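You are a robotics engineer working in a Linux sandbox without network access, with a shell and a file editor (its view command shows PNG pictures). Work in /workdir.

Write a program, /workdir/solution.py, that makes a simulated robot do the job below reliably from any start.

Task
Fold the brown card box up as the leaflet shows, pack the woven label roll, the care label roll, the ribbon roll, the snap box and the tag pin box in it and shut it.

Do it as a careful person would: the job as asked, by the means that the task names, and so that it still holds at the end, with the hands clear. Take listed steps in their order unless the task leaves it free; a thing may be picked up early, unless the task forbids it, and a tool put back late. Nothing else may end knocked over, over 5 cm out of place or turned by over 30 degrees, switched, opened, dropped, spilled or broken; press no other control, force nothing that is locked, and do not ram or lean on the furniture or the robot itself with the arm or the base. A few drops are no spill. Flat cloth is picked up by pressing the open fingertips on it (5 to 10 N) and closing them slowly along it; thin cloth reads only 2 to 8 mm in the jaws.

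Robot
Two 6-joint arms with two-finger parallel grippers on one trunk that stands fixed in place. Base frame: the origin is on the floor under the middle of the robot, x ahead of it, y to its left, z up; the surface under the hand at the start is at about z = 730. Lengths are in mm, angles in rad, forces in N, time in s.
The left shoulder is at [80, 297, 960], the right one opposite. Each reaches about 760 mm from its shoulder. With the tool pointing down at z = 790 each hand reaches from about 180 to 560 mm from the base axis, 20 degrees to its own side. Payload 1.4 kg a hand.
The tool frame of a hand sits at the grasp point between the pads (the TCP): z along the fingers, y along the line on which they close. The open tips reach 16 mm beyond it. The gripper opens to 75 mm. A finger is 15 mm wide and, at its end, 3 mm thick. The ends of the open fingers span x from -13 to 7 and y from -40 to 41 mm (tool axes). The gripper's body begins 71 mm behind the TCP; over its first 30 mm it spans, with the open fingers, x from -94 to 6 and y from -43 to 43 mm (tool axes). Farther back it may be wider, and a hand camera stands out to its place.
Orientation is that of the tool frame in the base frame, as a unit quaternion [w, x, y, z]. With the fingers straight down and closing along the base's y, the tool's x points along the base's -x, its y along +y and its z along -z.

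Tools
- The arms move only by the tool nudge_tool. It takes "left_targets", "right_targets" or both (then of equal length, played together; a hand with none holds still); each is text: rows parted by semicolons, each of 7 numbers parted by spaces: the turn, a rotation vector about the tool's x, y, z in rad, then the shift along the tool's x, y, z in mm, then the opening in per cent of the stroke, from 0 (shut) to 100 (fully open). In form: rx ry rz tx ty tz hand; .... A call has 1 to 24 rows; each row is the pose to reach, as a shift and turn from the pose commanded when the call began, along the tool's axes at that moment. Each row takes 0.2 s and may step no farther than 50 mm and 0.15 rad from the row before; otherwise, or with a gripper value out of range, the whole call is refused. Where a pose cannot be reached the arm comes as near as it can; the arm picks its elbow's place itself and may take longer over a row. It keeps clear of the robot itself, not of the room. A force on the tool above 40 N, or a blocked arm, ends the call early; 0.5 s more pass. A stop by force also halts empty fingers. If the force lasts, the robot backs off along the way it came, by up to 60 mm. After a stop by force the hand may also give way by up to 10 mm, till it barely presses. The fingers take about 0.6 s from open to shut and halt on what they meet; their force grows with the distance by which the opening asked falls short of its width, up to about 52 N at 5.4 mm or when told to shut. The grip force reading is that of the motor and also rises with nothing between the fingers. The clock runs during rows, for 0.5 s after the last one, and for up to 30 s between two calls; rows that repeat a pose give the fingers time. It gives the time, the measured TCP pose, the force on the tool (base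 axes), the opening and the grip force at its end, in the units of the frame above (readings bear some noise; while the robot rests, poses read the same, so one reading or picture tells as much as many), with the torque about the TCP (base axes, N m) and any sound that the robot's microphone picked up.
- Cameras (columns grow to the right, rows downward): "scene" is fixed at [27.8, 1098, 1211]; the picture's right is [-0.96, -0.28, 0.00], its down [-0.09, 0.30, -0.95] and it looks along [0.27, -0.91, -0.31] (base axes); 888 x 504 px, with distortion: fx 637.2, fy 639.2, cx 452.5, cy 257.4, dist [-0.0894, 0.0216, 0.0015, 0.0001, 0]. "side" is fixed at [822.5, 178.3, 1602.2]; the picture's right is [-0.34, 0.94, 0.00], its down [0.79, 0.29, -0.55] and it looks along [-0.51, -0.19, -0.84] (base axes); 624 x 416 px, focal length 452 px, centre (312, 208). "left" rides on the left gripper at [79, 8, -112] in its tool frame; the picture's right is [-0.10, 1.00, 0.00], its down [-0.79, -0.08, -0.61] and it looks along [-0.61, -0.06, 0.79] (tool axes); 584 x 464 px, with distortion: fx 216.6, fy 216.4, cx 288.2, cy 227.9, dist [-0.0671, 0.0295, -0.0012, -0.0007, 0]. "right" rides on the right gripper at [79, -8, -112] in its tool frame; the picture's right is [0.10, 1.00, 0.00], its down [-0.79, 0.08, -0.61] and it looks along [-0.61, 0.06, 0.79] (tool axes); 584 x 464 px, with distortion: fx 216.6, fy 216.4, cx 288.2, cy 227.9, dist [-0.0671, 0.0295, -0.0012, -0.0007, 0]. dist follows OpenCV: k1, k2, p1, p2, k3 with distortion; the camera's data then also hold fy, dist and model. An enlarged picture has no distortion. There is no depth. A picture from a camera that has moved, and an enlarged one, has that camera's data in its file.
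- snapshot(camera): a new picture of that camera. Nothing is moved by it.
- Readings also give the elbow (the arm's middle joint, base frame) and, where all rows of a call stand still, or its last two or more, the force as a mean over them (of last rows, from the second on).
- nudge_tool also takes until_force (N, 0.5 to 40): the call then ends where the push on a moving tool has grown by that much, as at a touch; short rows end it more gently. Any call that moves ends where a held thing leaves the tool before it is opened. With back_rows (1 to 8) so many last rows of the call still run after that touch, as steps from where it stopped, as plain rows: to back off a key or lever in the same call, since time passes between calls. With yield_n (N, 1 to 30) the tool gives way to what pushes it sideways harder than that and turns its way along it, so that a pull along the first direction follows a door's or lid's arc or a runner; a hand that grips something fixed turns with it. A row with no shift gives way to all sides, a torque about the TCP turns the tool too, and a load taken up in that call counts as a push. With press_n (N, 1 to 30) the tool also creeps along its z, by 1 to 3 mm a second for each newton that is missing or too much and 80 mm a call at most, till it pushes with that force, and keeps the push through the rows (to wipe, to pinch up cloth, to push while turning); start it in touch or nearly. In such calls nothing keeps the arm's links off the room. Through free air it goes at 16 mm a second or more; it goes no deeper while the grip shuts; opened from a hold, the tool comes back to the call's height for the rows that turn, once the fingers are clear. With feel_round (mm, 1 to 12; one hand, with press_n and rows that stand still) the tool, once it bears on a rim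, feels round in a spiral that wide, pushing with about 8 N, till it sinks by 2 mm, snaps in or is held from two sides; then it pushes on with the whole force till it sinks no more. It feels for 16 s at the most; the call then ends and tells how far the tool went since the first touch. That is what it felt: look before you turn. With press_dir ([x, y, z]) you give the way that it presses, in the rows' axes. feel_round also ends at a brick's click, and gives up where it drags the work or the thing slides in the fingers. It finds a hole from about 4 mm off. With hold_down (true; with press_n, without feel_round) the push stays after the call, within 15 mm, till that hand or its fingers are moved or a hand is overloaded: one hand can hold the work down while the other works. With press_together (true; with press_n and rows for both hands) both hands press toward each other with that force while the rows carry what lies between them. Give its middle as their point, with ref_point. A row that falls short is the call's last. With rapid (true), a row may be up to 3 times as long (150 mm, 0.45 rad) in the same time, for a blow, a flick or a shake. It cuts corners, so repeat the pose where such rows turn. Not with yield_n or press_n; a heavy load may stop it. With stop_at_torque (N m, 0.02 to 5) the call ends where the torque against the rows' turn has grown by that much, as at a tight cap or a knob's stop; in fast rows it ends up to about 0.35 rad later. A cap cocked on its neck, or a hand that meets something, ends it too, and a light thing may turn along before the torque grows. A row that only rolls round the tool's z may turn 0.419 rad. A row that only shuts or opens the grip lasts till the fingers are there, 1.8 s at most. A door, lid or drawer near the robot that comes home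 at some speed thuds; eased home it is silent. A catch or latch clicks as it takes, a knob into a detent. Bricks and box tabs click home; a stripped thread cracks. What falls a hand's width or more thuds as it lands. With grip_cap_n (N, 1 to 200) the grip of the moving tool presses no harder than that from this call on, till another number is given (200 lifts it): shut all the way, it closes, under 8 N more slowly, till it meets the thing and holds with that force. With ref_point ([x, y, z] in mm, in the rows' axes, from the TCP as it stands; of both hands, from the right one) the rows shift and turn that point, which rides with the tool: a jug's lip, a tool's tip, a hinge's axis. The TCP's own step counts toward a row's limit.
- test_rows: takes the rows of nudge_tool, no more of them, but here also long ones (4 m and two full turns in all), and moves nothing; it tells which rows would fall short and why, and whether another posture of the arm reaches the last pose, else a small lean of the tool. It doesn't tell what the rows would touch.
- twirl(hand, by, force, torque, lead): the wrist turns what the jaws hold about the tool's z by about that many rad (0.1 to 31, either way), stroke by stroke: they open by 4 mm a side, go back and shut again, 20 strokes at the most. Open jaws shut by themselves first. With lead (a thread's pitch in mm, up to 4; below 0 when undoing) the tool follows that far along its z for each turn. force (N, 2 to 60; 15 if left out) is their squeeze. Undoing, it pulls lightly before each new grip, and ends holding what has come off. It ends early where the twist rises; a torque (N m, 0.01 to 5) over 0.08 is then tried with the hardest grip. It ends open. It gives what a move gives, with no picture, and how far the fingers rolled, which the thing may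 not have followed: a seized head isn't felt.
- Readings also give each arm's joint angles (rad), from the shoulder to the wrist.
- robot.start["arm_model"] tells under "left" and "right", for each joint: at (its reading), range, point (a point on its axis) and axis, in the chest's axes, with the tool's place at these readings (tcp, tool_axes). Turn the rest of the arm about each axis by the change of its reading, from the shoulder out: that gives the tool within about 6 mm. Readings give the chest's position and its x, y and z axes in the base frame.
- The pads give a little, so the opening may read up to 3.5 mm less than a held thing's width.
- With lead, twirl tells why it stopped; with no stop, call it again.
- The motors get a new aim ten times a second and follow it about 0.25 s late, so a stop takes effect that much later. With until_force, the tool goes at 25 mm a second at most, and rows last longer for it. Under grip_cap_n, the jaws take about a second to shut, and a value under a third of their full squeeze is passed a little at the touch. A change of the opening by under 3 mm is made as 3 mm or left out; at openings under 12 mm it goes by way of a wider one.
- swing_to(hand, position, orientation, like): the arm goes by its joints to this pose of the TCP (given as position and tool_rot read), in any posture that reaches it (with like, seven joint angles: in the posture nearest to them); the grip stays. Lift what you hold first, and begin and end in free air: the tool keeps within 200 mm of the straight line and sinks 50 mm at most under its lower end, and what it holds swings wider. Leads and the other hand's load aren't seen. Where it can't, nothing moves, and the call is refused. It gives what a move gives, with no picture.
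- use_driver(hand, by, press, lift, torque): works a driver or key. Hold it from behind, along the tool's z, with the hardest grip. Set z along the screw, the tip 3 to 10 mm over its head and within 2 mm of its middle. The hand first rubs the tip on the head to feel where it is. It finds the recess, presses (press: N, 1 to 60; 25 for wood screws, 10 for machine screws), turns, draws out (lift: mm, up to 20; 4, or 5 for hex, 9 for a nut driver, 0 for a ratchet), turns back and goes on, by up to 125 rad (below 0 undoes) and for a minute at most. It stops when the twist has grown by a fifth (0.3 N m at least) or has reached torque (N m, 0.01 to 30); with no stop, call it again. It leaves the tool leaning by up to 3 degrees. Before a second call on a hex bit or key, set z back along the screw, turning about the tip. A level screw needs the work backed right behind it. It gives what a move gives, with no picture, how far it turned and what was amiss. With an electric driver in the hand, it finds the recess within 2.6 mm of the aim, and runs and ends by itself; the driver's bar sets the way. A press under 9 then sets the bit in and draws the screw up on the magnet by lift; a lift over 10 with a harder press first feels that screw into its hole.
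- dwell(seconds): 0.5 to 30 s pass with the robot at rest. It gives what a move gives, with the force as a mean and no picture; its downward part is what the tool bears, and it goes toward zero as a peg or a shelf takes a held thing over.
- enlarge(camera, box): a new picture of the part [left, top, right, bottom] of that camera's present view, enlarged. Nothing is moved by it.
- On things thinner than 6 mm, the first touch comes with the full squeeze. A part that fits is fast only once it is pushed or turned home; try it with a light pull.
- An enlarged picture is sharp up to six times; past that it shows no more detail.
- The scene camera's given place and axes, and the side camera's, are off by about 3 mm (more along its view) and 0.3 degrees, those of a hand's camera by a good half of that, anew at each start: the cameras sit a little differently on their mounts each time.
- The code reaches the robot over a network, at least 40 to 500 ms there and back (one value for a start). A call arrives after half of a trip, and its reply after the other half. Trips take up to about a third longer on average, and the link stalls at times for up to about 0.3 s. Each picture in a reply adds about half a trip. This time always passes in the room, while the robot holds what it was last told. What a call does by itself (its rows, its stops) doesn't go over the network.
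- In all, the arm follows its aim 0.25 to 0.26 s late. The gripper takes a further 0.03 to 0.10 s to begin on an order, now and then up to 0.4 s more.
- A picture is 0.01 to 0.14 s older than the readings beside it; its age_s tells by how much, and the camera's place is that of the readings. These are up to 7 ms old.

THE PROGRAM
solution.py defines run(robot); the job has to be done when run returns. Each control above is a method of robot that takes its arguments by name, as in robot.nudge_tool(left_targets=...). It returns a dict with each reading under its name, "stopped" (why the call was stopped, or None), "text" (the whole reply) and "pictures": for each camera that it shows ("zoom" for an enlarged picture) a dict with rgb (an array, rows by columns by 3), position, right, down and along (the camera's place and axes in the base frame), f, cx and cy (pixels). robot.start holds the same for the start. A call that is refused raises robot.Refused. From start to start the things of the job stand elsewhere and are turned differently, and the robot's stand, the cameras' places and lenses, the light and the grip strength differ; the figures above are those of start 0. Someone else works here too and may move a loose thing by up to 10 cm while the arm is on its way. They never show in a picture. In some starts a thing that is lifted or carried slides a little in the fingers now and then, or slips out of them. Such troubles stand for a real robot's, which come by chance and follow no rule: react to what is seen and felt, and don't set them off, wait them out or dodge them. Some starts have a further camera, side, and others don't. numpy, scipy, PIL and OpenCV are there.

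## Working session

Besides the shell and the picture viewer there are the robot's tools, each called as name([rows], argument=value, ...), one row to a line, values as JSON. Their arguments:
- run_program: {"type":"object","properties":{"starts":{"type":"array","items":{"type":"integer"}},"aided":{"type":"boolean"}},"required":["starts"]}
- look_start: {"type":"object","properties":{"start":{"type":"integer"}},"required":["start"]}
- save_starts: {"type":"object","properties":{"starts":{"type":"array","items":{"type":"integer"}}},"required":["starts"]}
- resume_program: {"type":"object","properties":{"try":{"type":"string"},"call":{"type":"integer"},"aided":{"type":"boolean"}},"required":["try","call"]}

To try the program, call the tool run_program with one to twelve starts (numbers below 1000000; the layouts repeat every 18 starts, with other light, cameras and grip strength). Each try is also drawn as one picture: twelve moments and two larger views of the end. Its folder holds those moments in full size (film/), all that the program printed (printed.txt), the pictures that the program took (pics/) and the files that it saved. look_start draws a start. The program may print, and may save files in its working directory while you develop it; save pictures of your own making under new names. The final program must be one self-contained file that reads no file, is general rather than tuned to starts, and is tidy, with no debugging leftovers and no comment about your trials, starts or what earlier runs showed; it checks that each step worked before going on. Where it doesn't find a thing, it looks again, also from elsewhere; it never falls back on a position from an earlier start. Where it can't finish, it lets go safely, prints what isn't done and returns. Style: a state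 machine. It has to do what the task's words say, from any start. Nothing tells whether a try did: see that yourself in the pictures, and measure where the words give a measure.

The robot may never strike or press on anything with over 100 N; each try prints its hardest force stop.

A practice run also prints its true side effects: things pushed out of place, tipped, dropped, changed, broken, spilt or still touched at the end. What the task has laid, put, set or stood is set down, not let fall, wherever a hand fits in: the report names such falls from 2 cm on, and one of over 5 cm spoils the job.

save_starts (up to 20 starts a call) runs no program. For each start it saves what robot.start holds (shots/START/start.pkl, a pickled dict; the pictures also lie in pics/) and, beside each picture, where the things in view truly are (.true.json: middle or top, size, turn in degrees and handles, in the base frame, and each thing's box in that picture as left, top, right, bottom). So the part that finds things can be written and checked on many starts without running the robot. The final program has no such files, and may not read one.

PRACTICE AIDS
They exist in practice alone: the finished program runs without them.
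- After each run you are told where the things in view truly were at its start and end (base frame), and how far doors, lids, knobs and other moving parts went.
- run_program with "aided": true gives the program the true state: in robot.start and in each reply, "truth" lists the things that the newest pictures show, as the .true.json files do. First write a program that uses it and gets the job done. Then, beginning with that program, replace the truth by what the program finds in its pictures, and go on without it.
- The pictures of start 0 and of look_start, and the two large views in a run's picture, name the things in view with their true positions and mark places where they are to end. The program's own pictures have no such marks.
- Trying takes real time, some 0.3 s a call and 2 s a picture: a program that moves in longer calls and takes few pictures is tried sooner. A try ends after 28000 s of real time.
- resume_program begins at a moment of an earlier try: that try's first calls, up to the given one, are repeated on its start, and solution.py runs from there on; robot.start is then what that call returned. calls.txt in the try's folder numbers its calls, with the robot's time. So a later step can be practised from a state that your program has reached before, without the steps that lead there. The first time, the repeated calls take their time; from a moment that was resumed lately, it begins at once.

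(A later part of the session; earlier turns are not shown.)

```bash
cd /workdir && cat src/1_base.py src/4_rig.py src/5_cell.py
```

```text
"""Fold the brown card box, pack the three rolls and the two small boxes in it, and shut it.

Lengths are in mm, forces in N, arm angles in rad and crease angles in degrees (0 is flat).
The arms are soft, so a push is made by commanding the joints past the pose by load over stiffness.
Folded card springs back to about 0.6 of its fold, so a crease that has to stand is overfolded.
"""
import re
from collections import Counter, namedtuple
from contextlib import suppress
from functools import cached_property
from itertools import product
import cv2
import numpy as np
from scipy.spatial.distance import cdist
from scipy.spatial.transform import Rotation
HANDS=('left','right')
OTHER={'left':'right','right':'left'}
MIRROR={'left':-1.0,'right':1.0}
TABLE=730.0
UP=np.array([0,0,1.0])
OPEN=75.0
class Trouble(Exception):
    """A step could not go on as planned."""
class Moved(Trouble):
    """A thing is no longer where the step was planned for it."""
"§ Geometry"
def unit(v):
    v=np.asarray(v,float);return v/np.linalg.norm(v)
def wrap(angle): return (angle+np.pi)%(2*np.pi)-np.pi
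def cos_sin(degrees): return np.cos(np.radians(degrees)),np.sin(np.radians(degrees))
def rot_x(a):
    c,s=np.cos(a),np.sin(a);return np.array([[1,0,0],[0,c,-s],[0,s,c]])
def rot_y(a):
    c,s=np.cos(a),np.sin(a);return np.array([[c,0,s],[0,1,0],[-s,0,c]])
def rot_z(a):
    c,s=np.cos(a),np.sin(a);return np.array([[c,-s,0],[s,c,0],[0,0,1]])
def from_rotvec(v): return Rotation.from_rotvec(v).as_matrix()
def to_rotvec(R): return Rotation.from_matrix(R).as_rotvec()
def frame(R=np.eye(3),p=(0,0,0)):
    T=np.eye(4);T[:3,:3]=R;T[:3,3]=p;return T
def twist_frame(x): return frame(from_rotvec(x[:3]),x[3:6])
def axes_frame(y,z,p): return frame(np.stack([np.cross(y,z),y,z],1),p)
def inverse(T): return frame(T[:3,:3].T,-T[:3,:3].T@T[:3,3])
def apply(T,points): return np.asarray(points)@T[:3,:3].T+T[:3,3]
def between(A,B,t):
    turn=from_rotvec(t*to_rotvec(A[:3,:3].T@B[:3,:3]))
    return frame(A[:3,:3]@turn,A[:3,3]+t*(B[:3,3]-A[:3,3]))
def apart(A,B):
    """Distance and angle between two poses."""
    cosine=(np.trace(A[:3,:3].T@B[:3,:3])-1)/2
    return np.linalg.norm(A[:3,3]-B[:3,3]),np.arccos(np.clip(cosine,-1,1))
def raised(T,height): return frame(p=height*UP)@T
def backed(T,distance): return T@frame(p=[0,0,-distance])
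def yaw_of(T): return np.arctan2(T[1,0],T[0,0])
def tip_of(T): return T[:3,3]+16*T[:3,2]
def tool(tip,z,x):
    """The pose with the fingertips at tip, pointing along z, with the tool's x nearest to x."""
    z=unit(z);return axes_frame(unit(np.cross(z,x)),z,np.asarray(tip,float)-16*z)
def leaning(hand,tip,out=0,side=0,roll=0):
    """A pose at tip that leans outward and sideways (as tangents) and is rolled off the arm's plane."""
    radial=unit([tip[0]-60,tip[1]+MIRROR[hand]*300,0]);across=np.cross(UP,radial)
    return tool(tip,out*radial+side*across-UP,-np.cos(roll)*radial-np.sin(roll)*across)
"§ Arm model"
JOINT_LOW=np.array([-2.583,-1.536,0.035,-1.536,0.035,-2.059])
JOINT_HIGH=np.array([3.019,2.059,3.054,1.536,3.107,2.059])
STIFFNESS=np.array([80,80,80,10,10,10.0])
FRICTION=np.array([7.3,6.5,6.5,14,13.5,13])/1000
LOAD_FRICTION=np.array([2.3,2.3,2.4,10,12,10])/1000
BIAS=np.array([0,-2,-4.5,0,1,1])/1000
SAG=np.array([0,8,0,25,25,10])/1000
UPPER_ARM,FOREARM,WRIST=264.0,252.24,74.0
FLANGE=np.array([44,0,166.3])
def arm_chain(hand,q):
    """The tool's pose, and a point and the direction of each joint axis."""
    m=MIRROR[hand];base=np.array([60,-m*300,960.0]);swing=rot_z(m*q[0])
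    shoulder=base+swing@[20,0,0]
    elbow=shoulder+swing@rot_y(q[1])@[0,0,UPPER_ARM]
    cuff=elbow+swing@rot_y(q[1]+q[2]-0.24)@[0,0,FOREARM]
    pitched=swing@rot_y(q[1]+q[2]+q[3]);wrist=cuff+pitched@[0,0,WRIST]
    R=pitched@rot_x(m*(q[4]-np.pi/2))@rot_z(m*q[5])
    axes=[m*UP,swing[:,1],swing[:,1],swing[:,1],m*pitched[:,0],m*R[:,2]]
    return frame(R,wrist+R@FLANGE),np.array([base,shoulder,elbow,cuff,wrist,wrist]),np.array(axes)
def forward(hand,q): return arm_chain(hand,q)[0]
def solve_arm(hand,T):
    """Joint angles for a tool pose, or None if it is out of reach."""
    m=MIRROR[hand];wrist=T[:3,3]-T[:3,:3]@FLANGE-[60,-m*300,960.0]
    yaw=np.arctan2(wrist[1],wrist[0]);R=rot_z(-yaw)@T[:3,:3]
    pitch=(np.arctan2(R[0,2],R[2,2])+np.pi/4)%(2*np.pi)-np.pi/4
    tilt=-np.arcsin(np.clip(R[1,2],-1,1));rest=rot_x(-tilt)@rot_y(-pitch)@R
    out=np.hypot(wrist[0],wrist[1])-20-WRIST*np.sin(pitch);up=wrist[2]-WRIST*np.cos(pitch)
    cosine=(out**2+up**2-UPPER_ARM**2-FOREARM**2)/(2*UPPER_ARM*FOREARM)
    if abs(cosine)>1: return None
    elbow=np.arccos(cosine)
    lift=np.arctan2(out,up)-np.arctan2(FOREARM*np.sin(elbow),UPPER_ARM+FOREARM*cosine)
    roll=np.arctan2(rest[1,0],rest[0,0])
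    return np.array([m*yaw,lift,elbow+0.24,pitch-lift-elbow-0.24,np.pi/2+m*tilt,m*roll])
def joint_margin(q): return -9 if q is None else min((q-JOINT_LOW).min(),(JOINT_HIGH-q).min())
def point_jacobian(hand,q,point):
    _,points,axes=arm_chain(hand,q);return np.cross(axes,point-points).T
def compliance(hand,q,point):
    """How far a point of the hand gives way, in mm per newton."""
    J=point_jacobian(hand,q,point);return J/STIFFNESS@J.T/1000
def load_torques(hand,q,wrench):
    T,points,axes=arm_chain(hand,q)
    return np.cross(axes,T[:3,3]-points)@wrench[:3]/1000+axes@wrench[3:]
def weight_torques(hand,q):
    T,points,axes=arm_chain(hand,q);torques=np.zeros(6)
    centres=[*((points[1:4]+points[2:5])/2),apply(T,[-30,0,-105])]
    for centre,mass,n in zip(centres,(1.3,1.0,0.45,0.9),(2,3,4,6)):
        torques[:n]+=(np.cross(centre-points[:n],-9.81*mass*UP)*axes[:n]).sum(1)/1000
    return torques
def read_pose(reply,hand):
    return frame(Rotation.from_quat(np.roll(reply[hand+'_tool_rot'],-1)).as_matrix(),reply[hand+'_position'])
"§ The box and its contents"
"# The box's frame lies in the middle of its floor: x towards the right side, y towards the lid."
Panel=namedtuple('Panel','parent pivot axis outline')
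def mirrored(outline): return [(-x,y) for x,y in outline[::-1]]
def symmetric(half): return half+mirrored(half)
SIDE=[(96.5,-63.5),(141.7,-63.5),(141.7,63.5),(96.5,63.5)]
FRONT_EAR=[(99.5,-63.3),(99.5,-122),(129.5,-122),(139.7,-102),(139.7,-63.3)]
BACK_EAR=[(139.7,63.3),(139.7,95),(129.5,115.5),(99.5,115.5),(99.5,63.3)]
WING=[(92.5,117.7),(99,118.5),(107,124),(115,133),(122,144),(129,158),(129,213.5),(92.5,227.7)]
INNER_HALF=[(35,-162),(37.5,-165),(69,-165),(71,-162),(91,-162),(93.5,-118.2)]
PANELS={
 'floor':Panel(None,None,None,symmetric([(96.5,-66.5),(96.5,66.5)])),
 'right side':Panel('floor',(96.5,0),(0,-1),SIDE),'left side':Panel('floor',(-96.5,0),(0,1),mirrored(SIDE)),
 'right front ear':Panel('right side',(0,-63.3),(-1,0),FRONT_EAR),'left front ear':Panel('left side',(0,-63.3),(-1,0),mirrored(FRONT_EAR)),
 'right back ear':Panel('right side',(0,63.3),(1,0),BACK_EAR),'left back ear':Panel('left side',(0,63.3),(1,0),mirrored(BACK_EAR)),
 'front':Panel('floor',(0,-66.5),(-1,0),symmetric([(98,-111.5),(98,-72),(96.5,-66.5)])),
 'top':Panel('front',(0,-111.5),(-1,0),symmetric([(93.5,-118.2),(93.5,-111.5)])),
 'inner':Panel('top',(0,-118.2),(-1,0),symmetric(INNER_HALF)),
 'back':Panel('floor',(0,66.5),(1,0),symmetric([(96.5,66.5),(96.5,111.6)])),
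 'lid':Panel('back',(0,111.6),(1,0),symmetric([(92.5,111.6),(92.5,234.6)])),
 'right wing':Panel('lid',(92.5,0),(0,-1),WING),'left wing':Panel('lid',(-92.5,0),(0,1),mirrored(WING)),
 'flap':Panel('lid',(0,234.6),(1,0),symmetric([(87,234.6),(75.5,271.3)])),
}
NAMES=list(PANELS)
CREASES=NAMES[1:]
SIDES=('right side','left side')
EARS=('right front ear','left front ear','right back ear','left back ear')
WINGS=('right wing','left wing')
FRONT_WALL=('front','top','inner')
COVER=('back','lid','flap')+WINGS
HALF_CARD=1.5
"# A roll's size is its diameter twice; slots are places for the item in the box's frame."
ROLL_SLOTS=((-56,24),(0,26),(56,24))
CARTON_SLOTS=((-38,-27),(38,-27))
Item=namedtuple('Item','size height is_round colour slots')
ITEMS={'woven label roll':Item((46,46),18,True,'black',ROLL_SLOTS),'care label roll':Item((46,46),20,True,'white',ROLL_SLOTS),'ribbon roll':Item((42,42),17,True,'red',ROLL_SLOTS),
 'snap box':Item((52,36),20,False,'blue',CARTON_SLOTS),'tag pin box':Item((52,36),20,False,'green',CARTON_SLOTS)}
def carried_by(name):
    """Indices of a panel and of all panels that hang on it."""
    children=[n for n in CREASES if PANELS[n].parent==name]
    return [NAMES.index(name)]+[i for child in children for i in carried_by(child)]
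CARRIED={name:carried_by(name) for name in NAMES}
def outline_of(name,z=0.0):
    return np.array([(x,y,z) for x,y in PANELS[name].outline])
def panel_frames(angles):
    """For each panel, the map from the flat blank to the folded box."""
    frames={'floor':np.eye(4)}
    for name in CREASES:
        parent,pivot,axis,_=PANELS[name];pivot=np.array([*pivot,0.0]);angle=np.radians(angles.get(name,0))
        R=rot_x(axis[0]*angle) if axis[0] else rot_y(axis[1]*angle)
        frames[name]=frames[parent]@frame(R,pivot-R@pivot)
    return frames
def fold_points(frames,panels,points):
    T=np.array([frames[name] for name in NAMES])[panels]
    return np.einsum('nij,nj->ni',T[:,:3,:3],points)+T[:,:3,3]
def box_frame(pose): return frame(rot_z(pose[2]),[pose[0],pose[1],TABLE+HALF_CARD])
def sample_rims(step=5.0):
    """Points round every panel: the panel's index, the point, the rim's direction and its normal."""
    rows=[]
    for index,name in enumerate(NAMES):
        corners=outline_of(name);following=np.roll(corners,-1,0);sense=np.sign(np.cross(corners,following)[:,2].sum())
        for a,b in zip(corners,following):
            length=np.linalg.norm(b-a);along=(b-a)/length;n=int(round(length/step))
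            rows+=[[index,*(a+(i+0.5)/n*(b-a)),*along,*(sense*np.cross(along,UP))] for i in range(n)]
    rows=np.array(rows);return rows[:,0].astype(int),rows[:,1:4],rows[:,4:7],rows[:,7:10]
def sample_faces(step=12.0):
    """Points all over every panel: the panel's index and the point."""
    rows=[]
    for index,name in enumerate(NAMES):
        corners=np.float32(PANELS[name].outline)
        ticks=[np.linspace(a,b,int((b-a)/step)+2) for a,b in zip(corners.min(0),corners.max(0))]
        rows+=[[index,*p,0] for p in product(*ticks) if cv2.pointPolygonTest(corners,p,True)>-1]
    rows=np.array(rows,float);return rows[:,0].astype(int),rows[:,1:]
BLANK_CORNER=np.array([-150,-170])
def paint_blank():
    """The flat blank at 1 mm a pixel, with each panel's index."""
    labels=np.full((450,300),-1,np.int16)
    for index,name in enumerate(NAMES): cv2.fillPoly(labels,[np.int32(np.round(PANELS[name].outline-BLANK_CORNER))],index)
    return labels
def is_hidden(frames,eye,points):
    """Which points in the box's frame lie behind some panel when seen from eye."""
    T=np.array([frames[name] for name in NAMES]);local=(np.r_[[eye],points]-T[:,None,:3,3])@T[:,:3,:3]
    start,end=local[:,:1],local[:,1:];behind=(start[...,2]*end[...,2]<0)&(np.abs(end[...,2])>2.5)
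    share=start[...,2:]/np.where(behind[...,None],start[...,2:]-end[...,2:],np.inf)
    x,y=np.moveaxis(np.int32(np.clip((start+share*(end-start))[...,:2]-BLANK_CORNER+0.5,0,[299,449])),-1,0)
    return(behind&(BLANK[y,x]==np.arange(len(NAMES))[:,None])).any(0)
BLANK=paint_blank()
RIM_PANEL,RIM_POINT,RIM_ALONG,RIM_NORMAL=sample_rims()
FACE_PANEL,FACE_POINT=sample_faces()
def item_outline(name,grow=0.0):
    """The item's outline about its middle, at the height of its underside."""
    item=ITEMS[name];half=np.array(item.size)/2+grow
    if item.is_round: corners=np.c_[cos_sin(np.arange(0,360,15))]
    else: corners=np.array([(1,1),(-1,1),(-1,-1),(1,-1)])
    return np.c_[corners*half,np.zeros(len(corners))]
def item_distance(name,place,points):
    """Signed distance of points from an item whose underside is centred on the frame place."""
    item=ITEMS[name];local=apply(inverse(place),points)
    if item.is_round: side=np.hypot(local[...,0],local[...,1])-item.size[0]/2
    else:
        over=np.abs(local[...,:2])-np.array(item.size)/2
        side=np.linalg.norm(np.maximum(over,0),axis=-1)+np.minimum(over.max(-1),0)
    return np.maximum(side,local[...,2]-item.height)
"§ Moving the soft arms"
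class Step(namedtuple('Step','pose width force point',defaults=(None,None,None))):
    """A tool pose with the jaws' opening, and the force that the hand is to put on a point."""
    def wrench(self):
        if self.force is None: return np.zeros(6)
        point=tip_of(self.pose) if self.point is None else self.point
        return np.r_[self.force,np.cross((point-self.pose[:3,3])/1000,self.force)]
    def adding(self,force): return self._replace(force=force+(0 if self.force is None else self.force))
    def slack(self): return self._replace(force=None)
    def up(self,height): return Step(raised(self.pose,height),self.width)
    def back(self,distance): return Step(backed(self.pose,distance),self.width)
Row=namedtuple('Row','q wrench width')
"# An arm whose command is much farther ahead of it than this counts as blocked."
MOST_LEAD=132
def rows_text(origin,poses,widths):
    rows=[]
    for T,width in zip(poses,widths):
        D=inverse(origin)@T;percent=np.clip(100*width/OPEN,0,100)
        rows.append(' '.join(f'{v:.5f}' for v in(*to_rotvec(D[:3,:3]),*D[:3,3],percent)))
    return '; '.join(rows)
def split_long_rows(last,targets):
    """Cut each hand's (pose, width) targets into rows that are short enough, keeping the hands in step."""
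    rows={hand:[] for hand in targets};last=dict(last)
    for together in zip(*targets.values()):
        spans=np.array([apart(last[hand],T) for hand,(T,_) in zip(targets,together)])
        n=int((spans/[49,0.147]).max())+1
        for hand,(T,width) in zip(targets,together):
            rows[hand]+=[(between(last[hand],T,(i+1)/n),width) for i in range(n)];last[hand]=T
    return rows
class Rig:
    """Both arms. It keeps account of what was commanded, as all motion is relative to that."""
    def __init__(self,robot):
        self.robot=robot;self.reply=robot.start;self.belief=Belief(robot.start)
        self.commanded={hand:read_pose(self.reply,hand) for hand in HANDS}
        self.wanted={hand:Row(self.joints(hand),np.zeros(6),OPEN) for hand in HANDS}
        self.heading={hand:np.zeros(6) for hand in HANDS}
        self.adrift=set();self.clicks=0
    def call(self,name,**arguments):
        try: reply=getattr(self.robot,name)(**arguments)
        except self.robot.Refused as refusal: raise Trouble(f'{name} was refused: {refusal}') from refusal
        if 'left_position' in reply: self.reply=reply
        self.clicks+=sum(line.count('click') for line in re.findall('heard:.*',reply['text']))
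        return reply
    def snapshot(self,camera):
        return self.belief.picture(camera,self.call('snapshot',camera=camera)['pictures'][camera])
    def joints(self,hand):
        fine=solve_arm(hand,read_pose(self.reply,hand));coarse=np.delete(self.reply[hand+'_joint angles'],2)
        return fine if fine is not None and np.abs(fine-coarse).max()<0.004 else coarse
< truncated lines 265-380 >
...,**{name:self.belief.box()@local for name,local in self.packed.items()}}
    def is_over_floor(self,place):
        x,y,_=apply(inverse(self.belief.box()),place[:3,3]);return abs(x)<96 and abs(y)<66
    def forget(self,name): self.items.pop(name,None);self.packed.pop(name,None)
    def note(self,name,place):
        self.forget(name)
        if self.is_over_floor(place): self.packed[name]=inverse(self.belief.box())@place
        else: self.items[name]=place
    def obstacles(self,changes=(),skip=()):
        """Points on the standing card and on the items' tops."""
        points=[self.belief.standing(changes,[name for name in skip if name in PANELS])]
        for name,place in self.places().items():
            if name not in skip:
                rim=item_outline(name);n=1 if ITEMS[name].is_round else 6
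                rim=np.linspace(rim,np.roll(rim,-1,0),n,endpoint=False).reshape(-1,3)
                points.append(apply(raised(place,ITEMS[name].height),np.r_[rim,0.6*rim[::2]]))
        return np.vstack(points)
    def room_gap(self,balls):
        """Behind the items stands the leaflet, and to their left lie other low things."""
        x,y,z=np.moveaxis(balls,-1,0)
        gaps=[self.far_bound-x,y-self.right_bound,np.maximum(self.left_bound-y,z-TABLE-60)]
        return min((np.min(gaps,0)-RADII).min(),trunk_gap(balls)-5)
    def rate(self,hand,steps,obstacles=()):
        """The least slack, in about mm, over some steps, and the arm's balls as they are and as commanded."""
        slack=25;balls=[];commanded=[]
        for step in steps:
            q=self.belief.motor_angles(hand,step.pose);margin=joint_margin(q)
            if margin<0.03: return -99,None,None
            arm=arm_balls(hand,q,step.width);balls.append(arm);commanded.append(arm)
            slack=min(slack,(margin-0.05)*100,(q[2]-0.5)*60,self.room_gap(arm),(arm[:,2]-RADII-TABLE)[BULK].min()-3)
            if step.force is not None:
                give=load_torques(hand,q,step.wrench())/STIFFNESS;commanded[-1]=arm_balls(hand,q+give,step.width)
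                lead=np.linalg.norm(commanded[-1][0]-arm[0])
                slack=min(slack,joint_margin(q+give)*100,trunk_gap(commanded[-1]),(MOST_LEAD+20-lead)/2)
            if len(obstacles): slack=min(slack,1.5*(cdist(arm[BULK],obstacles).min(1)-RADII[BULK]).min())
        return slack,np.array(balls),np.array(commanded)
    def options(self,choices,steps_of,cost_of,obstacles,hands=HANDS,alone=0):
        """Each hand's feasible choices, best first. The other hand is away during the first alone steps."""
        options=[]
        for choice in choices:
            steps=steps_of(choice)
            for hand in hands:
                slack,balls,commanded=self.rate(hand,steps,obstacles)
                if slack>-12:
                    value=slack+min(slack-4,0)-cost_of(choice)-self.variety*self.random.random()
                    options.append(Option(value,slack,hand,choice,balls[alone:],commanded[alone:]))
        return sorted(options,key=lambda option:-option.value)
    def holders(self,spots,obstacles,counter=np.zeros(3),z=HALF_CARD,sides=(-0.25,0,0.25,0.5),cost_of=lambda spot:0):
        """Options for pressing the box down with shut fingers at one of some spots, as (pose, cost)."""
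        def steps_of(choice):
            press=pressing(choice[0]);return[press,press.adding(counter),press.up(65)]
        tips=[(apply(self.belief.box(),[*spot,z]),cost_of(spot)) for spot in spots];options=[]
        for hand in HANDS:
            choices=[(leaning(hand,tip,out,MIRROR[hand]*side,roll),cost+8*out+8*abs(side)+abs(roll)) for(tip,cost),out,side,roll in product(tips,(0,0.25,0.5),sides,(-1.3,-0.65,0,0.65,1.3)) if tip[0]>self.near_edge+10]
            gaps=[finger_gap(pressing(pose),obstacles[obstacles[:,2]>TABLE+z+10]) for pose,_ in choices]
            choices=[(pose,cost+1.5*max(0,14-gap)) for(pose,cost),gap in zip(choices,gaps) if gap>4]
            options+=self.options(choices,steps_of,lambda choice:choice[1],obstacles,[hand])
        return sorted(options,key=lambda option:-option.value)
    @staticmethod
    def best(options):
        if not options: raise Trouble('no hand can get there')
        return options[0]
    @staticmethod
    def team(workers,helpers):
        """The best worker and helper that keep clear of each other."""
        best=(-np.inf,)
        for worker in workers[:24]:
            for helper in helpers:
                value=worker.value+0.5*helper.value
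                if value<=best[0]: break
                if helper.hand==worker.hand: continue
                gap=min(arm_gap(worker.balls,helper.balls)+4,arm_gap(worker.commanded,helper.commanded,GUARDS))
                value-=0.5*max(0,32-gap)+3*max(0,22-gap)
                if gap>10 and value>best[0]: best=(value,worker,helper,gap)
        if len(best)==1: raise Trouble('the hands cannot get there together')
        return best[1:]
    def route_gap(self,paths,obstacles):
        """The least clearance on the way when the hands play these paths together."""
        n=max(map(len,paths.values()));balls={};gap=np.inf
        for hand in HANDS:
            path=paths.get(hand,[self.wanted[hand]]);path=path+path[-1:]*(n-len(path))
            balls[hand]=arm=np.array([arm_balls(hand,row.q,row.width) for row in path])
            if hand in paths and n>2:
                way=arm[:-1];gap=min(gap,self.room_gap(way)+7,(way[...,2]-RADII).min()-TABLE-15)
                if len(obstacles): gap=min(gap,(cdist(way.reshape(-1,3),obstacles).min(1).reshape(n-1,-1)-RADII).min())
        return min(gap,*(arm_gap([a],[b])-15 for a,b in zip(*balls.values())))
    def routes(self,hand,goal):
        start=self.wanted[hand].q;end=PARKED[hand] if goal is None else self.belief.motor_angles(hand,goal.pose)
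        if joint_margin(end)<0: raise Trouble(f'the {hand} hand cannot reach {goal.pose[:3,3].round()}')
        ways=[[]]
        for height in(840,900,970):
            lifted=[solve_arm(hand,raised(T,max(0,height-T[2,3]))) for T in(forward(hand,start),forward(hand,end))]
            ways.append([q for q in lifted if joint_margin(q)>0])
        ways+=[[PARKED[hand]],ways[-1][:1]+[PARKED[hand]]+ways[-1][1:]]
        width=self.wanted[hand].width if goal is None else goal.width
        return[joint_path(hand,[start,*way,end],width) for way in ways]
    def travel(self,goals):
        """Take hands through free air to their goal steps; None stands for the parking place."""
        self.realign();obstacles=self.obstacles();routes=[self.routes(hand,goal) for hand,goal in goals.items()];best=(-np.inf,None)
        for paths in sorted(product(*routes),key=lambda paths:max(map(len,paths))):
            for waiting in[None]+list(goals)*(len(goals)>1):
                plan=dict(zip(goals,paths))
                if waiting: plan[waiting]=[self.wanted[waiting]]*(len(plan[OTHER[waiting]])*2//3)+plan[waiting]
                gap=self.route_gap(plan,obstacles)
                if gap>6: return self.play(plan)
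                if gap>best[0]: best=(gap,plan)
        self.play(best[1])
    def creep(self,hand,step,**options):
        """Go to a step in free air and make up for the arm's lag. Returns the shift that this took."""
        self.move(hand,[step],hold=1,**options)
        shift=frame(p=np.clip(0.8*(step.pose[:3,3]-self.pose(hand)[:3,3]),-8,8))
        self.move(hand,[step._replace(pose=shift@step.pose)],hold=1,**options)
        return shift
    def let_go(self,hand,height=65):
        """Take a pressing hand's load off, and lift it."""
        pose=self.aim(hand);self.move(hand,[Step(pose,None,-2*UP),Step(raised(pose,8)),Step(raised(pose,height))])
    def braced(self,hand,steps,hold_down,share=0.7,speed=80,hold=0,**options):
        """Move one hand while the other one holds the box down and meets a share of its level push."""
        path=self.line(hand,steps,speed);q=self.belief.motor_angles(OTHER[hand],hold_down.pose)
        brace=[Row(q,hold_down.adding(-share*row.wrench[:3]*[1,1,0]).wrench(),0) for row in path]
        self.play({hand:path,OTHER[hand]:brace},hold,**options)
    def follow(self,hand,stages,tolerance,most,tries=3,speed=40):
        """Go through stages of steps, correcting the push by how far the hand lags after each stage."""
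        extra=np.zeros(3)
        def corrected(step):
            force=step.force+extra;level=force[:2]*min(1,most/max(np.hypot(*force[:2]),1e-6))
            return step._replace(force=np.r_[level,np.clip(force[2],-24,10)])
        for stage in stages:
            goal=stage[-1];is_last=stage is stages[-1]
            for attempt in range(tries if is_last else 2):
                self.move(hand,[corrected(step) for step in(stage[-1:] if attempt else stage)],speed)
                lag=goal.point-self.reached(hand,goal);give=compliance(hand,self.joints(hand),goal.point)
                extra=corrected(goal).force-goal.force+0.8*np.linalg.solve(give,np.clip(lag,-18,18))
                if np.linalg.norm(lag)<(tolerance if is_last else 9): break
    def withdraw(self):
        """Take all loads off, let go of any card, and draw both hands back and up from where they are."""
        for hand in HANDS:
            self.wanted[hand]=self.wanted[hand]._replace(q=np.clip(self.joints(hand),JOINT_LOW+0.01,JOINT_HIGH-0.01))
        with suppress(Trouble): self.move_both({hand:[Step(self.aim(hand))] for hand in HANDS},hold=1)
        for hand in sorted(HANDS,key=lambda hand:-self.pose(hand)[2,3]):
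            here=Step(self.aim(hand));keeps=self.hold and self.hold.hand==hand
            if here.pose[2,3]>TABLE+(80 if keeps else 200): continue
            if not keeps and self.opening(hand)>self.wanted[hand].width+1.5: here=here._replace(width=min(OPEN,self.opening(hand)+16))
            for way in([here.back(30),here.back(30).up(60)],[here.up(70)],[here.back(60)])[int(bool(keeps)):]:
                with suppress(Trouble): self.move(hand,[here]*3+way,60);break
        self.realign()
    def settle_on(self,pictures,turn=0.6,least=0.55):
        """Fit the box in fresh pictures, searching the whole table if it is not where it was."""
        belief=self.belief;belief.loosen('box',[3,3,0.02]);belief.expect('lift',0,belief.part('lift',belief.prior))
        for name in('back','lid'): belief.loosen(name,1.5*(belief.angle('back')>10))
        if belief.fit(pictures,least=0.7)>=0.7: return True
        before=belief.mean.copy(),belief.cov.copy()
        for guess in(belief.locate(pictures,turn)[0],belief.part('box')):
            belief.expect('box',guess,[12,12,0.07])
            if belief.fit(pictures,(26,18,12,8,5,4,3),least)>=least: return True
        belief.mean,belief.cov=before
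        return False
    def look(self,*hands):
        """Check the box's pose with hovering hands' cameras just before they go down."""
        before=self.belief.box();self.play({hand:[self.wanted[hand]] for hand in hands})
        if not self.settle_on([self.snapshot(hand) for hand in hands]): raise Trouble('the box does not look as expected')
        distance,angle=apart(before,self.belief.box())
        if distance>14 or angle>0.08: raise Moved('the box has moved')
    def approach(self,hand,first,hold_down=None,height=60):
        """Hover over a first step and over the spot to hold down, and look. Returns that spot, corrected."""
        before=self.belief.box();helper=None if hold_down is None else hold_down.up(65)
        self.travel({hand:first.up(height),OTHER[hand]:helper});self.look(hand)
        return hold_down and hold_down._replace(pose=self.belief.box()@inverse(before)@hold_down.pose)
    def descend(self,hand,steps,hold_down,counter=np.zeros(3)):
        """The worker goes to its steps while the helper comes down and presses."""
        down=[hold_down.up(3),hold_down.slack(),hold_down.adding(counter)]
        self.move_both({hand:steps,OTHER[hand]:down},75,hold=1)
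    def viewpoint(self,hand,tip,lean):
        """A pose to look from, with the fingers leaning ahead (a tangent) by lean or as much as they must."""
        for ahead in np.arange(lean,1.3,0.1):
            pose=tool(tip,[ahead,0,-1],[-1,0,0]);q=self.belief.motor_angles(hand,pose)
            if joint_margin(q)>0.06 and q[2]>0.5: break
        return Step(pose,0)
    def watch(self,middle,height=300):
        """Pictures by both hands from above a point."""
        height=max(height,self.obstacles()[:,2].max(initial=0)-TABLE+165);goals={}
        for hand in HANDS:
            x,y=np.clip(middle[0],330,450),np.clip(middle[1],-150,150)-MIRROR[hand]*125
            goals[hand]=self.viewpoint(hand,[x+38,y,TABLE+height-134],-0.1)
        return self.pictures_from(goals)
    def pictures_from(self,goals):
        self.travel(goals);hands=[hand for hand in goals if goals[hand]];self.play({hand:[self.wanted[hand]] for hand in hands})
        return[self.snapshot(hand) for hand in hands]
    def calibrate(self):
        """View the flat blank in several postures, which tells how the joints' readings are off."""
        belief=self.belief;x,y,_=belief.part('box');fitted=Counter()
        def learn(pictures):
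            belief.loosen('box',[1,1,0.005]);fitted.update(picture.camera for picture in pictures if belief.align(picture))
        learn(self.watch([x,y]))
        for hand in HANDS:
            m=MIRROR[hand];middle=np.array([np.clip(x,340,420),-m*np.clip(-m*y,0,220),TABLE])
            for shift,out,side,roll in(((0,-60*m,120),0,0,0.7*m),((60,-20*m,85),0.4,0.3*m,0),((0,10*m,80),0.2,-0.3*m,-0.8*m)):
                step=Step(leaning(hand,middle+shift,out,side,-roll),0)
                if self.rate(hand,[step])[0]>0: learn(self.pictures_from({hand:step,OTHER[hand]:None}))
        return all(fitted[hand]>=2 for hand in HANDS)
    def observe(self,*creases):
        """Look at the box from above and measure some creases."""
        belief=self.belief;spot=np.mean([belief.crease(name)[:3,3] for name in creases]+[belief.box()[:3,3]],0)
        if creases:
            frames=panel_frames(belief.angles())
            spot[0]=min(apply(belief.box()@frames[name],outline_of(name))[:,0].min() for name in creases)+45
        for height in(300,350):
            pictures=self.watch(spot,height)
            if self.measure(pictures,creases): return pictures
        raise Trouble('the box was not recognised')
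    def measure(self,pictures,creases):
        belief=self.belief;creases=[name for name in CREASES if name in creases]
        mean,cov=belief.mean.copy(),belief.cov.copy()
        for _ in range(2*bool(creases)):
            self.settle_on(pictures,least=0.35);belief.scan(pictures,creases)
            found=belief.mean;belief.mean,belief.cov=mean.copy(),cov.copy()
            for block in('box',*creases): belief.expect(block,belief.part(block,found),[5,5,0.03] if block=='box' else 1.5)
            if belief.fit(pictures,(13,8,5,4,3),0.85)>=0.85: return True
        return self.settle_on(pictures)
```

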